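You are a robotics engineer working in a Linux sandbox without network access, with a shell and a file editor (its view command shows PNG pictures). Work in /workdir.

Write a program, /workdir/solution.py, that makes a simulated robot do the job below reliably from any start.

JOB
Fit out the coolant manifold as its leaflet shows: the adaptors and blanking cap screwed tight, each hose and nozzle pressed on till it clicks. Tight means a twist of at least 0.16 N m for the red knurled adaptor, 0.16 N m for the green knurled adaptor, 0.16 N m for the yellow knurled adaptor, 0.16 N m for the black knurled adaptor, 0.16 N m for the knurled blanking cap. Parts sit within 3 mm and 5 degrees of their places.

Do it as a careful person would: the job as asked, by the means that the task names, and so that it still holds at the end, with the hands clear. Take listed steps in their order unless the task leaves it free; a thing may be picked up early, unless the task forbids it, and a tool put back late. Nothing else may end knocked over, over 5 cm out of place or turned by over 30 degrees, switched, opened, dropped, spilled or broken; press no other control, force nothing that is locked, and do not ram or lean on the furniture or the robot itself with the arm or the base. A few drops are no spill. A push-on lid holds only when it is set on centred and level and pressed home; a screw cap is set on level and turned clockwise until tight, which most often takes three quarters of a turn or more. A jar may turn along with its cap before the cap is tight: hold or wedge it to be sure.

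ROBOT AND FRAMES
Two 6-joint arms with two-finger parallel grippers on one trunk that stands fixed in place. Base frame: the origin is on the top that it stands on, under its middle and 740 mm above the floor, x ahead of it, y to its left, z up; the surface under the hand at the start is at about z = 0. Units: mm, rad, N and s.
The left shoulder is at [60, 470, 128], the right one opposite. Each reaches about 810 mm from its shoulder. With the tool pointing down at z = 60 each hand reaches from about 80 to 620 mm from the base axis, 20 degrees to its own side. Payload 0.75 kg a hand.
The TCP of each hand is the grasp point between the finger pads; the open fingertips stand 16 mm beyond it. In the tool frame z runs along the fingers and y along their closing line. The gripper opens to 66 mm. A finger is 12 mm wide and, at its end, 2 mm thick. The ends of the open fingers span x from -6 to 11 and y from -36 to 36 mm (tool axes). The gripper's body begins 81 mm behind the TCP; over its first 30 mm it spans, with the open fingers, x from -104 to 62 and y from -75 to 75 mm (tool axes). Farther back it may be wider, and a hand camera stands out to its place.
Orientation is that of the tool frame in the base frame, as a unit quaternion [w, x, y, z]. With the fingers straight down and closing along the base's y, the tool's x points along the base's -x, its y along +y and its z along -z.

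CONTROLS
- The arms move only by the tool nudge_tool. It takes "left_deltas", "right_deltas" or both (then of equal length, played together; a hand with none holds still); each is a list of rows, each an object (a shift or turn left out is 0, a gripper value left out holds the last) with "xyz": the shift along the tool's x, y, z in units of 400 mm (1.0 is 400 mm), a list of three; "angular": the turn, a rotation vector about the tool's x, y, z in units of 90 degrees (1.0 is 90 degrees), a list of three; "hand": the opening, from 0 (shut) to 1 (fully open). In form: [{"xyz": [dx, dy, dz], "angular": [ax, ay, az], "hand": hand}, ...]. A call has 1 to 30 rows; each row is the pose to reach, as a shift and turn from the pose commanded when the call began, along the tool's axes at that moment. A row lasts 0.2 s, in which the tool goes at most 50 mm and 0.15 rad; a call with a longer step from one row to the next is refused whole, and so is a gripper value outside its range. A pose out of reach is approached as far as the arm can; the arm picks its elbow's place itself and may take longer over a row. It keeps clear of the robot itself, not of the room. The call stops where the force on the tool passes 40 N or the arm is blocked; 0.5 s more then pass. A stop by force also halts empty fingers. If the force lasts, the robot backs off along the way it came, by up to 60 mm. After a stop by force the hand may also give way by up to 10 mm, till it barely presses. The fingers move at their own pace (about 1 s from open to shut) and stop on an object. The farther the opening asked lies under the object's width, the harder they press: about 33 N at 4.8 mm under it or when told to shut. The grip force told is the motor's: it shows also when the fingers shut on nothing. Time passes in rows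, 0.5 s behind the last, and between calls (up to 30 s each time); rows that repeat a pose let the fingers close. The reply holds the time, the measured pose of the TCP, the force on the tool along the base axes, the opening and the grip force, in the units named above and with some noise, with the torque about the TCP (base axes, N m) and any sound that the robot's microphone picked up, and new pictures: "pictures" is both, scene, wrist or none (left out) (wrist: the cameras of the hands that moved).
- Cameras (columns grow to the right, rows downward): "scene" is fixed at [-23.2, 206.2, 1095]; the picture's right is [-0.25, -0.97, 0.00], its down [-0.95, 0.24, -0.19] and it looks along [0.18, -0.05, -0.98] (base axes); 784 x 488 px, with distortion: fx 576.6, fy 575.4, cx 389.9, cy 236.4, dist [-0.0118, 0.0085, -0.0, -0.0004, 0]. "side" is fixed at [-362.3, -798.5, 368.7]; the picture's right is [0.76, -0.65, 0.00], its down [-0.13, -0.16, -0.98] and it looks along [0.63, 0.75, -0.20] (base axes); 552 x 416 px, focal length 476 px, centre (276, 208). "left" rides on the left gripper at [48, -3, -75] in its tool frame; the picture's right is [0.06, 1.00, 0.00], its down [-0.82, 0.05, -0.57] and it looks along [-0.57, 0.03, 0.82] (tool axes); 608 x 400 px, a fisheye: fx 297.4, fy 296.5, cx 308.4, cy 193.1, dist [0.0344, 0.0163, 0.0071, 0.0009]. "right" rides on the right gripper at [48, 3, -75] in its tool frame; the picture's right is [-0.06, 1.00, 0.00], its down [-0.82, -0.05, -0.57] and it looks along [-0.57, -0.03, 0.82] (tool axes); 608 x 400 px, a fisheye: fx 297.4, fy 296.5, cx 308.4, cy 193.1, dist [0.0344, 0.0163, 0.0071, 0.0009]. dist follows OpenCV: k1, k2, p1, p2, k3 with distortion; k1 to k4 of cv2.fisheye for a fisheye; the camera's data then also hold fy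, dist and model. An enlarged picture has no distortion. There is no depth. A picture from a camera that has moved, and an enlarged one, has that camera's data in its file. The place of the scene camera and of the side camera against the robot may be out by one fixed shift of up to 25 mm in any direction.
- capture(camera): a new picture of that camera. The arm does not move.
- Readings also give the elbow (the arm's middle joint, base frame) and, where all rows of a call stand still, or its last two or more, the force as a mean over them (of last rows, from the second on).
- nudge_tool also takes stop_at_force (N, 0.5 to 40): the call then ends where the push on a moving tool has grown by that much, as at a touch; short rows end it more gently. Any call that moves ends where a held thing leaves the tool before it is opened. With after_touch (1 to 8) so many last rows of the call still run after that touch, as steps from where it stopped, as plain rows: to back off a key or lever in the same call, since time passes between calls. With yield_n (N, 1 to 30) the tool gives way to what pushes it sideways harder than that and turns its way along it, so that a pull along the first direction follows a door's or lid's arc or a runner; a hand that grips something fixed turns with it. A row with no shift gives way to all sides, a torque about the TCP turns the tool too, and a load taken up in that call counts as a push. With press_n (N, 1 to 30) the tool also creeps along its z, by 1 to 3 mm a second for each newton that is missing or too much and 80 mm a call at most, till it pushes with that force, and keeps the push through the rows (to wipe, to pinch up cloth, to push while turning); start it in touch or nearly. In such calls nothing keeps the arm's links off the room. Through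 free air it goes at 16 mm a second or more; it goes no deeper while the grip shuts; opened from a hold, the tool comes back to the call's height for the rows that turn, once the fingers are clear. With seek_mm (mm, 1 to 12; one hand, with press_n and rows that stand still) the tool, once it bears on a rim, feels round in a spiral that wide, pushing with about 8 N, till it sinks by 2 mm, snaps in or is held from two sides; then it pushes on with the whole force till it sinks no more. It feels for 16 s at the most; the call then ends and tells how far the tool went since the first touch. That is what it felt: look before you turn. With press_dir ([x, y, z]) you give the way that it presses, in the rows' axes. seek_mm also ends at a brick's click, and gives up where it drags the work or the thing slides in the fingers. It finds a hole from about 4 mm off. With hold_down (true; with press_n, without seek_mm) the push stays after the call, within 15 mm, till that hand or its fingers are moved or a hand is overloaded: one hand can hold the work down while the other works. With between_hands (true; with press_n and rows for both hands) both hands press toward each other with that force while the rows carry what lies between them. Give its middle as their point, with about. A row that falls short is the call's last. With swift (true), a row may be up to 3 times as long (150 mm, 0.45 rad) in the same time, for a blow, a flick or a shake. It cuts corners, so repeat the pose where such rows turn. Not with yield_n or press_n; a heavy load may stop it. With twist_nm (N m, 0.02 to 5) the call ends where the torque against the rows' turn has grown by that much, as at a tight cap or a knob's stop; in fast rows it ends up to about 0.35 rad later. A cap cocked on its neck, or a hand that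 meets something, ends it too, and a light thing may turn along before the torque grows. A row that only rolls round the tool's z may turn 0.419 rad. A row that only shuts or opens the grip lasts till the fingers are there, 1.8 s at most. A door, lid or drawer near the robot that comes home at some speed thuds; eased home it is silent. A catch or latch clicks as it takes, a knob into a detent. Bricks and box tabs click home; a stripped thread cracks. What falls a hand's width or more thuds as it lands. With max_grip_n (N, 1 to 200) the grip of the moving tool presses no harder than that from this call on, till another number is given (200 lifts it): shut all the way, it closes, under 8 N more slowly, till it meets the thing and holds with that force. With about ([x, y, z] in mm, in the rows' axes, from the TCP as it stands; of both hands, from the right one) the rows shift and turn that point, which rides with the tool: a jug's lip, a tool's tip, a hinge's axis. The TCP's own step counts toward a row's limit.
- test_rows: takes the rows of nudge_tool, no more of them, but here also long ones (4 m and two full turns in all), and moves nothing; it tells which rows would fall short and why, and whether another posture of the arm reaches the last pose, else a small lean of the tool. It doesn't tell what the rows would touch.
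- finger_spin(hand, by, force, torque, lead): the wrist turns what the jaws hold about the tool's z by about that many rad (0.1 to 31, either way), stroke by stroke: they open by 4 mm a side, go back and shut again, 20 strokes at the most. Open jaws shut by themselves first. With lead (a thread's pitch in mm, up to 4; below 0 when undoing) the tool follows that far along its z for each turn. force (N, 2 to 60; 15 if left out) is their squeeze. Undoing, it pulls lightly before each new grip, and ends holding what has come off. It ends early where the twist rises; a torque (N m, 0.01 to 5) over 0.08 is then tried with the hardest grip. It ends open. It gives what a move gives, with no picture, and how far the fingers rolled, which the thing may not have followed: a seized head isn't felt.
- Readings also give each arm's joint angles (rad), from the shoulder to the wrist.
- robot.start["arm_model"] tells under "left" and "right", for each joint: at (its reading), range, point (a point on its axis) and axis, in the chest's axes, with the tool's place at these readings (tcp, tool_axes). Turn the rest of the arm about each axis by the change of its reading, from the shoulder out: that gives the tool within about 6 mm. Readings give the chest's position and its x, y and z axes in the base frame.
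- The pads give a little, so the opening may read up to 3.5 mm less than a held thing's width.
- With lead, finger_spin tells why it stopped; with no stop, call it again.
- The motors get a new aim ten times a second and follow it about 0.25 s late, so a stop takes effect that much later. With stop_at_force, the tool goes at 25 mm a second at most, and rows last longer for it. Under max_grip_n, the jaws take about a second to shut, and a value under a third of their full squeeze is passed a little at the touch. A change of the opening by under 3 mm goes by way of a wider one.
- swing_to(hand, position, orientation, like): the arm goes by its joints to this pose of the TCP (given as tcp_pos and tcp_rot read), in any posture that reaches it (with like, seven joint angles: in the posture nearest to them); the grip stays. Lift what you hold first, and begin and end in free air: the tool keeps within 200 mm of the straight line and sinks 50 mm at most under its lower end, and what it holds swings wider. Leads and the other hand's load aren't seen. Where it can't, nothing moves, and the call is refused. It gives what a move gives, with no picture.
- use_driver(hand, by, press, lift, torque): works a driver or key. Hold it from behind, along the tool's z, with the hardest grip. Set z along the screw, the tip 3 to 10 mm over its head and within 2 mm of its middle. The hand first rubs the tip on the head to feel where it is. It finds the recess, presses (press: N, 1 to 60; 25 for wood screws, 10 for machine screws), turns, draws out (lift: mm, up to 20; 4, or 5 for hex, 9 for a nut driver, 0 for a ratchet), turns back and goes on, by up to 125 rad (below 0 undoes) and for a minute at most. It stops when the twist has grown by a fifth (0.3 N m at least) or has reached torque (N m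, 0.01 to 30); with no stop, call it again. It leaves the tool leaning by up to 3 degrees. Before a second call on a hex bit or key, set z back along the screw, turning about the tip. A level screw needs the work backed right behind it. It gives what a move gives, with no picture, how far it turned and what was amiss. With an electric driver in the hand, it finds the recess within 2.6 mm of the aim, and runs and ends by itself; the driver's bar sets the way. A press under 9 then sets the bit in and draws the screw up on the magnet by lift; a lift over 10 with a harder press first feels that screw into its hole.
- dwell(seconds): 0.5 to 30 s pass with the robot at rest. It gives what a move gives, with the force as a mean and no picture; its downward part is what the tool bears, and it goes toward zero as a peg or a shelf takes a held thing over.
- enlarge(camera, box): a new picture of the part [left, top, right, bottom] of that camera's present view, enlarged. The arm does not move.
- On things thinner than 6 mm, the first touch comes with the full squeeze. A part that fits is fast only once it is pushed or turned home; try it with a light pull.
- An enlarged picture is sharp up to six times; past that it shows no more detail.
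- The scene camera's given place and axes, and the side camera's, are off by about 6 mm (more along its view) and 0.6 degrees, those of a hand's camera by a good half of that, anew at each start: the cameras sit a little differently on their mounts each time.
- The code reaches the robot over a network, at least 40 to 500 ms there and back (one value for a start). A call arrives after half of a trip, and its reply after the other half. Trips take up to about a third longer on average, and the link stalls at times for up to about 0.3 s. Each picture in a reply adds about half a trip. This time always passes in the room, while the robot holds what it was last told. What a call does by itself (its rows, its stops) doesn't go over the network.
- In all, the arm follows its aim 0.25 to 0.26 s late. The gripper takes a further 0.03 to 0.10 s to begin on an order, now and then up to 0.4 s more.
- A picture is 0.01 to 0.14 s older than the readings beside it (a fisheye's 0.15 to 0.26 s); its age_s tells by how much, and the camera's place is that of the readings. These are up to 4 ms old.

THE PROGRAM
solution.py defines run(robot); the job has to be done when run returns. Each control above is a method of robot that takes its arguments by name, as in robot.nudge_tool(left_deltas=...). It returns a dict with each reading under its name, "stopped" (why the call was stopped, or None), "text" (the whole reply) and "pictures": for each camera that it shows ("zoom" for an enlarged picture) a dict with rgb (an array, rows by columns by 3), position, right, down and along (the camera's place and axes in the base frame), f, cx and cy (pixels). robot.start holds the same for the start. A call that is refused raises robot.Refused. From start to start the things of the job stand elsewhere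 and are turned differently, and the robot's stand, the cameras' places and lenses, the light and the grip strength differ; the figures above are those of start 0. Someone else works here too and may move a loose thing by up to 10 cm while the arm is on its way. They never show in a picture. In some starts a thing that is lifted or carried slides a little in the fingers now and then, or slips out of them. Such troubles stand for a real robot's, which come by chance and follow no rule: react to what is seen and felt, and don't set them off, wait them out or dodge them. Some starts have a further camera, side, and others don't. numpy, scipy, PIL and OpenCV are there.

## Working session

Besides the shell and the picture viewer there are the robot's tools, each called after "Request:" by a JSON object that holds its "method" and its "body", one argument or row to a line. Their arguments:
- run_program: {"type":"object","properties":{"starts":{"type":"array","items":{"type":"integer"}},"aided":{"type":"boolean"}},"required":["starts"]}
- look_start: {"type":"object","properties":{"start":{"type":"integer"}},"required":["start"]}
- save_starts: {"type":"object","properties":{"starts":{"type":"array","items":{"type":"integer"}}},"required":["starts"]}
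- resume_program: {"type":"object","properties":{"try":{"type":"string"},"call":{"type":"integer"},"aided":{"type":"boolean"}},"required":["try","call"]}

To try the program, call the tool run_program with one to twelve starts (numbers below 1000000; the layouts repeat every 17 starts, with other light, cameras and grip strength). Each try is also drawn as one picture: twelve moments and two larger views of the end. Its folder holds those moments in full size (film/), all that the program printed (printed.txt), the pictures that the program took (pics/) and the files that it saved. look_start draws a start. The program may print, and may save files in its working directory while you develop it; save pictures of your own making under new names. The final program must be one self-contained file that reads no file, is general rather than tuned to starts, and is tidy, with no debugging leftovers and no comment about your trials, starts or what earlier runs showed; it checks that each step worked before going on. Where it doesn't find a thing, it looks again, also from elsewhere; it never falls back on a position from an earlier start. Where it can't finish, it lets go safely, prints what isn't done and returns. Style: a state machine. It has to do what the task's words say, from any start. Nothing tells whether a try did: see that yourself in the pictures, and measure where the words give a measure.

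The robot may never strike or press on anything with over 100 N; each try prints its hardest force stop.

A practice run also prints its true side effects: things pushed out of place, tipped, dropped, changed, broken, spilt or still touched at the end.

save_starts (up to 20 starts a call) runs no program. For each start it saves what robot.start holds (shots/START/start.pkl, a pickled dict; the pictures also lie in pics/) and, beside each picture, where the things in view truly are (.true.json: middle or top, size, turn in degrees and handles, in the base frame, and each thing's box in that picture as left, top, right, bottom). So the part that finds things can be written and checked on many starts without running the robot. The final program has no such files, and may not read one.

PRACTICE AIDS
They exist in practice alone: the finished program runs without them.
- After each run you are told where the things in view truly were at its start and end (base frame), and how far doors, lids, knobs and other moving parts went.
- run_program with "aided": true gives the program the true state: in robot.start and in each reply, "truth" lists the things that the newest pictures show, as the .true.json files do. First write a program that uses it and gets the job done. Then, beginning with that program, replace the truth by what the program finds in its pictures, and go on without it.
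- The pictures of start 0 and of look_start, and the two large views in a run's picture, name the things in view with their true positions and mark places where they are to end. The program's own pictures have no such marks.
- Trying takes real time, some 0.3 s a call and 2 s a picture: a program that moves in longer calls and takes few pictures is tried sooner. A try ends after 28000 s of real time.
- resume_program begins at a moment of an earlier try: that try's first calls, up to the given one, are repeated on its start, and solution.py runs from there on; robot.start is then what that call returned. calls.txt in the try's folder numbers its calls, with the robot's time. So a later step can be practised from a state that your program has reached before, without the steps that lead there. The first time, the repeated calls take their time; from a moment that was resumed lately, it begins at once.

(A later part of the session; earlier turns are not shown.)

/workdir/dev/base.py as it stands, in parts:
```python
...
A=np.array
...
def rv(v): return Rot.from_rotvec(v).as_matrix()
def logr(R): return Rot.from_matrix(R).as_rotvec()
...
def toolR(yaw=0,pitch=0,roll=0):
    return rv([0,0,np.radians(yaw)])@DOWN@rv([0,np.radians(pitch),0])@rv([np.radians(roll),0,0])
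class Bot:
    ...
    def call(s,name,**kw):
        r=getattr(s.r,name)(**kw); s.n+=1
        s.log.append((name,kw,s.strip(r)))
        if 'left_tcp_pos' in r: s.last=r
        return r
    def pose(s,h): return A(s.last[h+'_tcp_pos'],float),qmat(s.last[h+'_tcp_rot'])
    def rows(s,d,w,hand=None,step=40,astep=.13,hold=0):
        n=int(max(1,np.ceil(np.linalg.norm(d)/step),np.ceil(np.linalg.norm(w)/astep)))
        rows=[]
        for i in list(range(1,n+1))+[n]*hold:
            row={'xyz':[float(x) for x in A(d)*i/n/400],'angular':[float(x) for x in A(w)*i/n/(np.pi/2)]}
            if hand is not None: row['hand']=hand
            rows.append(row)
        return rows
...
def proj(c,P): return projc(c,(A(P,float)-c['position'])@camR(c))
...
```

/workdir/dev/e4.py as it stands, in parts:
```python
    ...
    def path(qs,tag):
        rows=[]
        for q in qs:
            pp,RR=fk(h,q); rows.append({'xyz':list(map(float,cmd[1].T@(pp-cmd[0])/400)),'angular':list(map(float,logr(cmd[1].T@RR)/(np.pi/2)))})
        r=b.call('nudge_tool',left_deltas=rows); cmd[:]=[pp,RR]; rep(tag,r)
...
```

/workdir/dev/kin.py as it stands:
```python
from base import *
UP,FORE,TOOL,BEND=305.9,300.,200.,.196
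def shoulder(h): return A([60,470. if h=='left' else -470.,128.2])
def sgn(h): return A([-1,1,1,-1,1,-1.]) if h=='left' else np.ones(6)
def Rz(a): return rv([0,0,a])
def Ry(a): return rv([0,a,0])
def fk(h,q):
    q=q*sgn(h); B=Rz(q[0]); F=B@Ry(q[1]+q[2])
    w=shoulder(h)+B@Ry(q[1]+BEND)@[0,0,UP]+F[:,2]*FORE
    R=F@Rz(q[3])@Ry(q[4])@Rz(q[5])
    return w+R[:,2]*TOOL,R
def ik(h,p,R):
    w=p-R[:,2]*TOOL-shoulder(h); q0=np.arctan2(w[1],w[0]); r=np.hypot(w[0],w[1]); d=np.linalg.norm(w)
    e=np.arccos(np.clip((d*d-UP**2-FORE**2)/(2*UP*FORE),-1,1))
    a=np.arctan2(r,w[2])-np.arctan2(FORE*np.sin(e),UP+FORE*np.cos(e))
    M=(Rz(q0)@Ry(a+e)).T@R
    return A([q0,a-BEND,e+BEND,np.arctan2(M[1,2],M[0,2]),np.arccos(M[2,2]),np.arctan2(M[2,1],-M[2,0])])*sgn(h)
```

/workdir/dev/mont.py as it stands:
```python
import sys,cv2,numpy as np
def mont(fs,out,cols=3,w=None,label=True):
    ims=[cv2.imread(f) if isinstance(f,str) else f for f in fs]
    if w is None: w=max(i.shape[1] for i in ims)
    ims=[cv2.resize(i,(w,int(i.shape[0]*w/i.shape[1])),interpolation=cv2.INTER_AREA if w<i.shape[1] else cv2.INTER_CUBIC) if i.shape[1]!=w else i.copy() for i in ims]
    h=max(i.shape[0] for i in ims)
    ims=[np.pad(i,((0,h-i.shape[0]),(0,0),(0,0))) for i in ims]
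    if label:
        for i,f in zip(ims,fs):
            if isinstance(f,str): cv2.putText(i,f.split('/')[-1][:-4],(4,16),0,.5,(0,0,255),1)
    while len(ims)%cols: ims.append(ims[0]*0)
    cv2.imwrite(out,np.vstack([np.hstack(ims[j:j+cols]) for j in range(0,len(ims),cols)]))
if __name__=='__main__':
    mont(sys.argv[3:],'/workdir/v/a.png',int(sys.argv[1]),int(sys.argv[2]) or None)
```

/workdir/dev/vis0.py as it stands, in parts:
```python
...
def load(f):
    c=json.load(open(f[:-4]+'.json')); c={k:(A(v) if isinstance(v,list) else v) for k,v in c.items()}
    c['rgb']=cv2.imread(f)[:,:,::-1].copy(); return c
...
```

View /workdir/v/a.png

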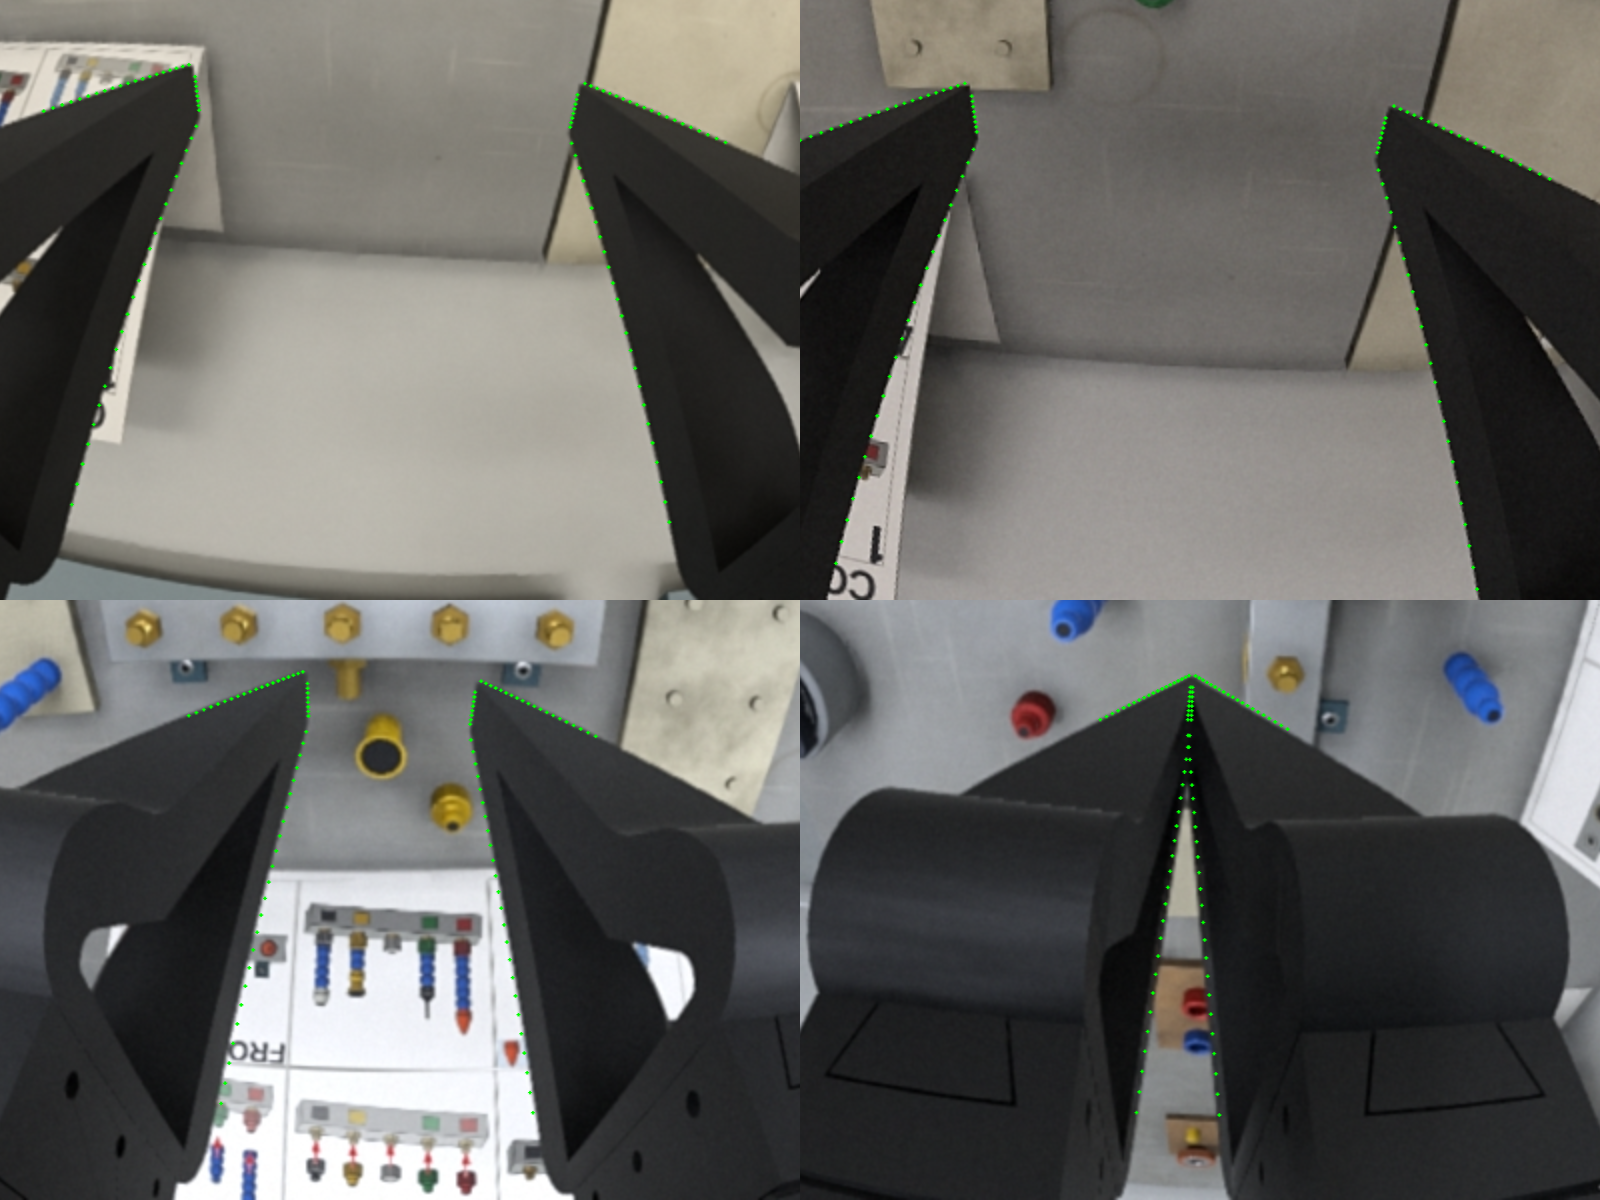

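```bash
cd /workdir; cat > dev/an8.py <<'E'
import sys; sys.path.insert(0,'/workdir/dev')
from vis0 import *
d='runs/004_start5'
st0,out=pickle.load(open(d+'/poses.pkl','rb'))
files=[f for f in sorted(glob.glob(d+'/pics/*.png')) if '/000_' not in f]
V=[]
for f,o in zip(files,out):
    c=load(f); x=o[4]; R=rv(x[3:])@o[3]; c['position']=o[2]+x[:3]; c['right'],c['down'],c['along']=R.T
    lab=cv2.GaussianBlur(cv2.cvtColor(c['rgb'],cv2.COLOR_RGB2LAB).astype(np.float32),(0,0),.6)
    dark=cv2.morphologyEx((lab[...,0]<75).astype(np.uint8),cv2.MORPH_OPEN,np.ones((3,3)))
    n,lb=cv2.connectedComponents(dark); fm=np.isin(lb,[lb[330,70],lb[330,540]])&(dark>0); fm=cv2.dilate(fm.astype(np.uint8),np.ones((7,7)))
    c['G']=[cv2.Sobel(lab,-1,1,0)/8,cv2.Sobel(lab,-1,0,1)/8]
    for g in c['G']: g[fm>0]=0
    V.append(c)
names='x y yaw pitch top hexR hexz r studz halfw halfl labw lab0 lab1'.split()
m=A([338,75,0,50,36,11.5,42,6,52,18,124,11,8,30.])
def feats(m,C0):
    """manifold frame: u along the bar (+y), points and directions; topology fixed by C0"""
    x,y,yaw,pitch,top,hR,hz,r,sz,hw,hl,lw,l0,l1=m; P=[];N=[];K=[]
    def add(a,b,n,k,cnt=4):
        t=(np.arange(cnt)[:,None]+.5)/cnt; P.append(A(a)+(A(b)-A(a))*t); N.append(np.tile(A(n,float),(cnt,1))); K.append(np.tile(k,(cnt,1)))
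    for i in range(5):
        c=A([0,(i-2)*pitch,0]); C=C0-A([0,(i-2)*50,0])
        an=np.arange(7)*np.pi/3; v=np.stack([np.cos(an),np.sin(an),0*an],1); nn=(v[1:]+v[:-1])/3**.5; face=nn@C>10
        rho=np.hypot(C[0],C[1]); e=np.r_[C[:2]/rho,0]; t=A([-e[1],e[0],0]); sh=10*rho/(C[2]-45)
        for k in range(6):
            a,b=c+v[k]*hR,c+v[k+1]*hR
            if face[k]: add(a+[0,0,top],b+[0,0,top],nn[k]-[0,0,1],[0,.15,1])
            elif abs(nn[k]@t)>.75 or sh<3: add(a+[0,0,hz],b+[0,0,hz],nn[k]+[0,0,1],[0,.15,1])
        if sh>6:
            for a in np.linspace(-.9,.9,5):
                w=-e*np.cos(a)+t*np.sin(a); add(c+w*r+[0,0,sz],c+w*r+[0,0,sz],w+[0,0,1],[0,.15,1],1)
        if sh>12:
            for s in (-1,1): add(c+s*t*r+[0,0,sz-3],c+s*t*r+[0,0,sz-1],s*t,[0,.15,1],2)
        k={4:[0,.87,.5],3:[0,-.85,.5],1:[0,0,1],0:[-.5,0,0]}.get(i)
        if k and C0[0]<-70:
            for s in (-1,1): add(c+[-hw,s*lw,l0],c+[-hw,s*lw,l1],[0,s,0],k)
            add(c+[-hw,-lw,l0],c+[-hw,lw,l0],[0,0,-1],k); add(c+[-hw,-lw,l1],c+[-hw,lw,l1],[0,0,1],k)
    for s in (-1,1):
        add([s*hw,-hl,top],[s*hw,hl,top],[s,0,1],[9,0,0],12); add([-hw,s*hl,top],[hw,s*hl,top],[0,s,1],[9,0,0],5)
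    R=rv([0,0,yaw/100]); return np.vstack(P)@R.T+[x,y,0],np.vstack(N)@R.T,np.vstack(K)
def nrm(c,m,C0):
    P,N,K=feats(m,C0); u=proj(c,P); ray=P-c['position']; ray/=np.linalg.norm(ray,axis=1)[:,None]
    n=proj(c,P+.1*N)-u; return u,n/np.linalg.norm(n,axis=1)[:,None],K
def resp(c,q,n,K):
    q=q.astype(np.float32); a,b=[cv2.remap(g,q[...,0],q[...,1],cv2.INTER_LINEAR) for g in c['G']]; g=a*n[:,None,:1]+b*n[:,None,1:]
    return np.where(K[:,:1]==9,abs(g[...,0]),-(g*K[:,None]).sum(2))
best=max(((sum(np.clip(resp(c,u[:,None],n,K),0,5).sum() for c in V[:4] for u,n,K in [nrm(c,np.r_[x,y,m[2:]],c['position']-[x,y,0])]),x,y) for x in range(325,350,2) for y in range(55,90,2))); m[:2]=best[1:]
DX=np.zeros((len(V),3))
for sg in (3,2,2,1.5,1,1,1):
    M=[]
    for c in V:
        C0=c['position']-[m[0],m[1],0]; u,n,K=nrm(c,m,C0); t=np.arange(-3*sg,3*sg+.1,.1); g=resp(c,u[:,None]+n[:,None]*t[:,None],n,K); k=(g*np.exp(-t**2/8/sg**2)).argmax(1); M.append((u+n*t[k,None],n,g.max(1)>2.5,C0))
    r=least_squares(lambda m:np.concatenate([((proj(c,feats(m,C0)[0])-a)*n).sum(1)*ok for c,(a,n,ok,C0) in zip(V,M)]),m,loss='soft_l1',f_scale=.5,max_nfev=3); m=r.x
print(dict(zip(names,m.round(2).tolist())),np.sqrt(np.mean(r.fun**2)))
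ims=[]
for c in (V[1],V[6],V[7],V[18]):
    im=cv2.resize(c['rgb'][:,:,::-1],None,fx=3,fy=3,interpolation=cv2.INTER_CUBIC); U=nrm(c,m,c['position']-[m[0],m[1],0])[0]*3+1
    for q in U: cv2.circle(im,tuple(np.round(q*16).astype(int)),20,(255,0,255),-1,cv2.LINE_AA,4)
    ims.append(cv2.getRectSubPix(im,(780,560),tuple(U.mean(0))))
mont(ims,'v/a.png',2)
E
time python3 dev/an8.py
```

```text
{'x': 334.91, 'y': 70.11, 'yaw': 0.15, 'pitch': 54.04, 'top': 34.93, 'hexR': 9.37, 'hexz': 43.13, 'r': 5.28, 'studz': 49.95, 'halfw': 20.65, 'halfl': 121.17, 'labw': 12.02, 'lab0': 6.1, 'lab1': 27.96} 0.4003765909054477
real	0m11.794s
user	0m12.912s
sys	0m0.240s
```

View /workdir/v/a.png

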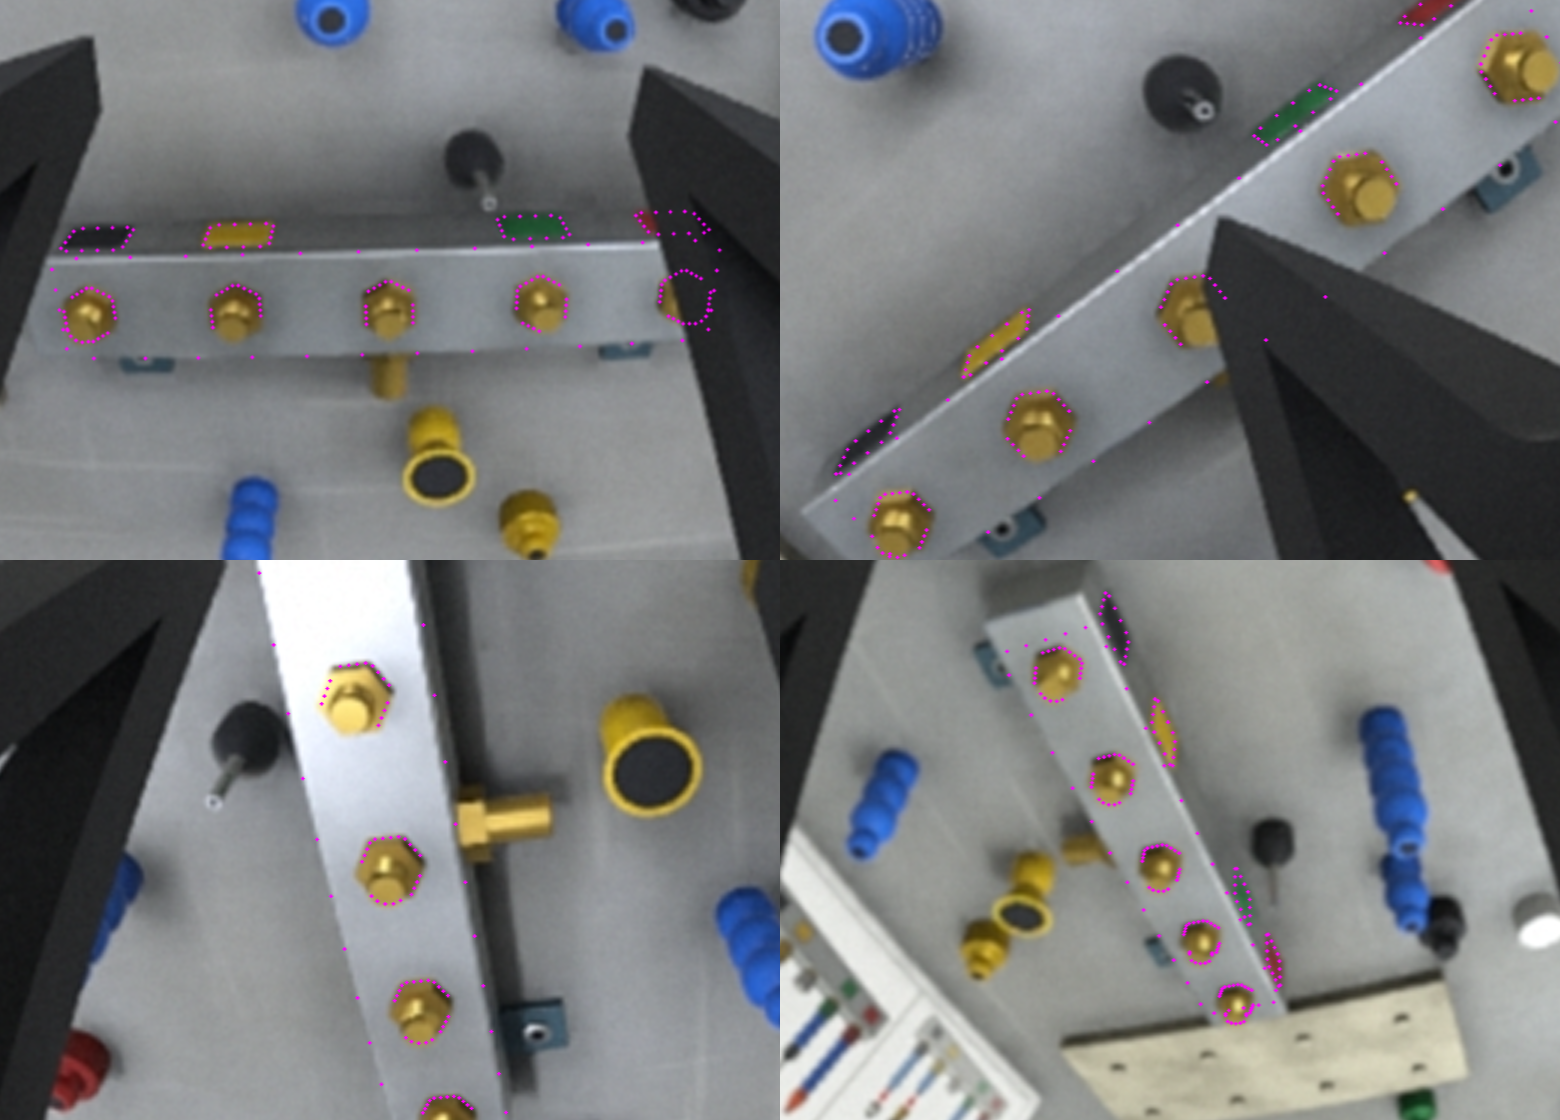

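```bash
cd /workdir; mkdir -p src
cat > src/10_geometry.py <<'E'
"""Fit out the coolant manifold as its leaflet shows.

The program keeps a model of the bench that it fits to every picture it takes.
The same fit calibrates the cameras and the arms' joint readings.  A state machine
then takes the parts in the leaflet's order: it finds each one, stands it up or
hands it over by way of the bench where that is needed, fits it and checks it.

Units are mm, rad and N, in the base frame unless a name says otherwise.
"""
import itertools

import cv2
import numpy as np
from scipy.spatial.transform import Rotation

X, Y, Z = np.eye(3)
DEG = np.pi / 180


# ---------------------------------------------------------------- geometry

def vec(*values):
    return np.array(values, float)


def unit(v):
    return v / np.maximum(np.linalg.norm(v, axis=-1, keepdims=True), 1e-12)


def turn(rotvec):
    return cv2.Rodrigues(np.asarray(rotvec, float))[0]


def rotvec(matrix):
    return Rotation.from_matrix(matrix).as_rotvec()


def angle(a, b):
    return np.arctan2(np.linalg.norm(np.cross(a, b)), np.dot(a, b))


def align(a, b):
    """The smallest rotation that takes direction a to direction b."""
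    axis = np.cross(a, b)
    if np.linalg.norm(axis) < 1e-9:
        axis = np.cross(a, X if abs(a[0]) < 0.9 else Y)
    return turn(unit(axis) * angle(a, b))


def skew(v):
    return np.array([[0, -v[2], v[1]], [v[2], 0, -v[0]], [-v[1], v[0], 0]])


def heading(yaw):
    return vec(np.cos(yaw), np.sin(yaw), 0)


def grid(*axes):
    return np.stack(np.meshgrid(*axes, indexing="ij"), -1).reshape(-1, len(axes)).astype(float)


class Pose:
    """A rigid placement: origin p and axes R."""

    def __init__(self, p, R=np.eye(3)):
        self.p, self.R = np.array(p, float), R

    def __matmul__(self, other):
        return Pose(self.p + self.R @ other.p, self.R @ other.R)

    @property
    def axis(self):
        return self.R[:, 2]

    def inverse(self):
        return Pose(-self.R.T @ self.p, self.R.T)

    def apply(self, points):
        return points @ self.R.T + self.p

    def local(self, points):
        return (points - self.p) @ self.R

    def shifted(self, shift):
        return Pose(self.p + shift, self.R)

    def moved(self, twist):
        """Shifted by twist[:3] and turned about its own origin by twist[3:]."""
        return Pose(self.p + twist[:3], turn(twist[3:]) @ self.R)


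def tool_down(p, yaw, pitch=0.0):
    """Fingers down, the camera looking towards yaw; pitch swings the fingers that way."""
    return Pose(p, turn(Z * yaw) @ turn(Y * (np.pi - pitch)))
E
cat > dev/collect.py <<'E'
import sys; sys.path.insert(0,'/workdir/dev')
from kin import *
VIEWS={'left':[(230,330,190,0,0),(360,300,190,-30,-10),(300,170,190,-90,0),(230,90,180,0,-5),(380,110,170,-170,0),(170,170,190,-110,0)],
'right':[(200,-250,240,0,0),(330,-170,210,10,-10),(280,-130,190,90,0),(230,-50,180,0,-5),(370,-110,170,170,0),(170,-150,190,110,0)]}
def run(robot):
    b=Bot(robot); rec=[]
    cmd={h:ik(h,*b.pose(h)) for h in VIEWS}
    def go(h,p,R,**kw):
        q1=ik(h,A(p,float),R); q0=cmd[h]; p0,R0=fk(h,q0)
        n=int(max(np.abs(q1-q0).max()/.09,np.linalg.norm(p-p0)/35,np.linalg.norm(logr(R0.T@R))/.11))+1
        qs=[q0+(q1-q0)*i/n for i in range(1,n+1)]+[q1]
        while qs:
            p0,R0=fk(h,cmd[h]); rows=[]
            for q in qs[:20]:
                pp,RR=fk(h,q); rows.append({'xyz':list(map(float,R0.T@(pp-p0)/400)),'angular':list(map(float,logr(R0.T@RR)/(np.pi/2)))})
            qs=qs[20:]; r=b.call('nudge_tool',**{h+'_deltas':rows},**({} if qs else kw)); cmd[h]=q
            if r['stopped'] or 'reach' in r['text']: print(h,p,r['stopped'])
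        return r
    for h,s in (('left',1),('right',-1)):
        p,R=b.pose(h); q=cmd[h].copy()
        if p[2]<280: q[1]-=.2; q[4]=min(q[4]+.2,2.15); go(h,*fk(h,q))
        go(h,A([270,s*450,300.]),toolR(0))
    c=b.call('capture',camera='scene')['pictures']['scene']; rec.append(('scene',c,b.log[-1][2]))
    uv=proj(c,[[x,y,0] for x in (30,600) for y in (-480,450)]); lo=np.maximum(uv.min(0),0); hi=np.minimum(uv.max(0),[784,488])
    size=A([294,183]); n=np.ceil((hi-lo-6)/(size-6)).astype(int)
    for x in np.linspace(lo[0],max(hi[0]-size[0],lo[0]),n[0]):
        for y in np.linspace(lo[1],max(hi[1]-size[1],lo[1]),n[1]):
            x,y=int(min(x,784-size[0])),int(min(y,488-size[1]))
            rec.append(('tile',b.call('enlarge',camera='scene',box=[x,y,int(x+size[0]),int(y+size[1])])['pictures']['zoom'],b.log[-1][2]))
    for h,s in (('left',1),('right',-1)):
        for v in VIEWS[h]:
            r=go(h,A(v[:3],float),toolR(*v[3:]),pictures='wrist'); rec.append((h,r['pictures'][h],b.log[-1][2]))
        if s>0: go(h,A([270,s*450,300.]),toolR(0))
    pickle.dump((robot.start,rec),open('rec.pkl','wb'))
E
cp dev/collect.py solution.py
```

```text
(no output)
```

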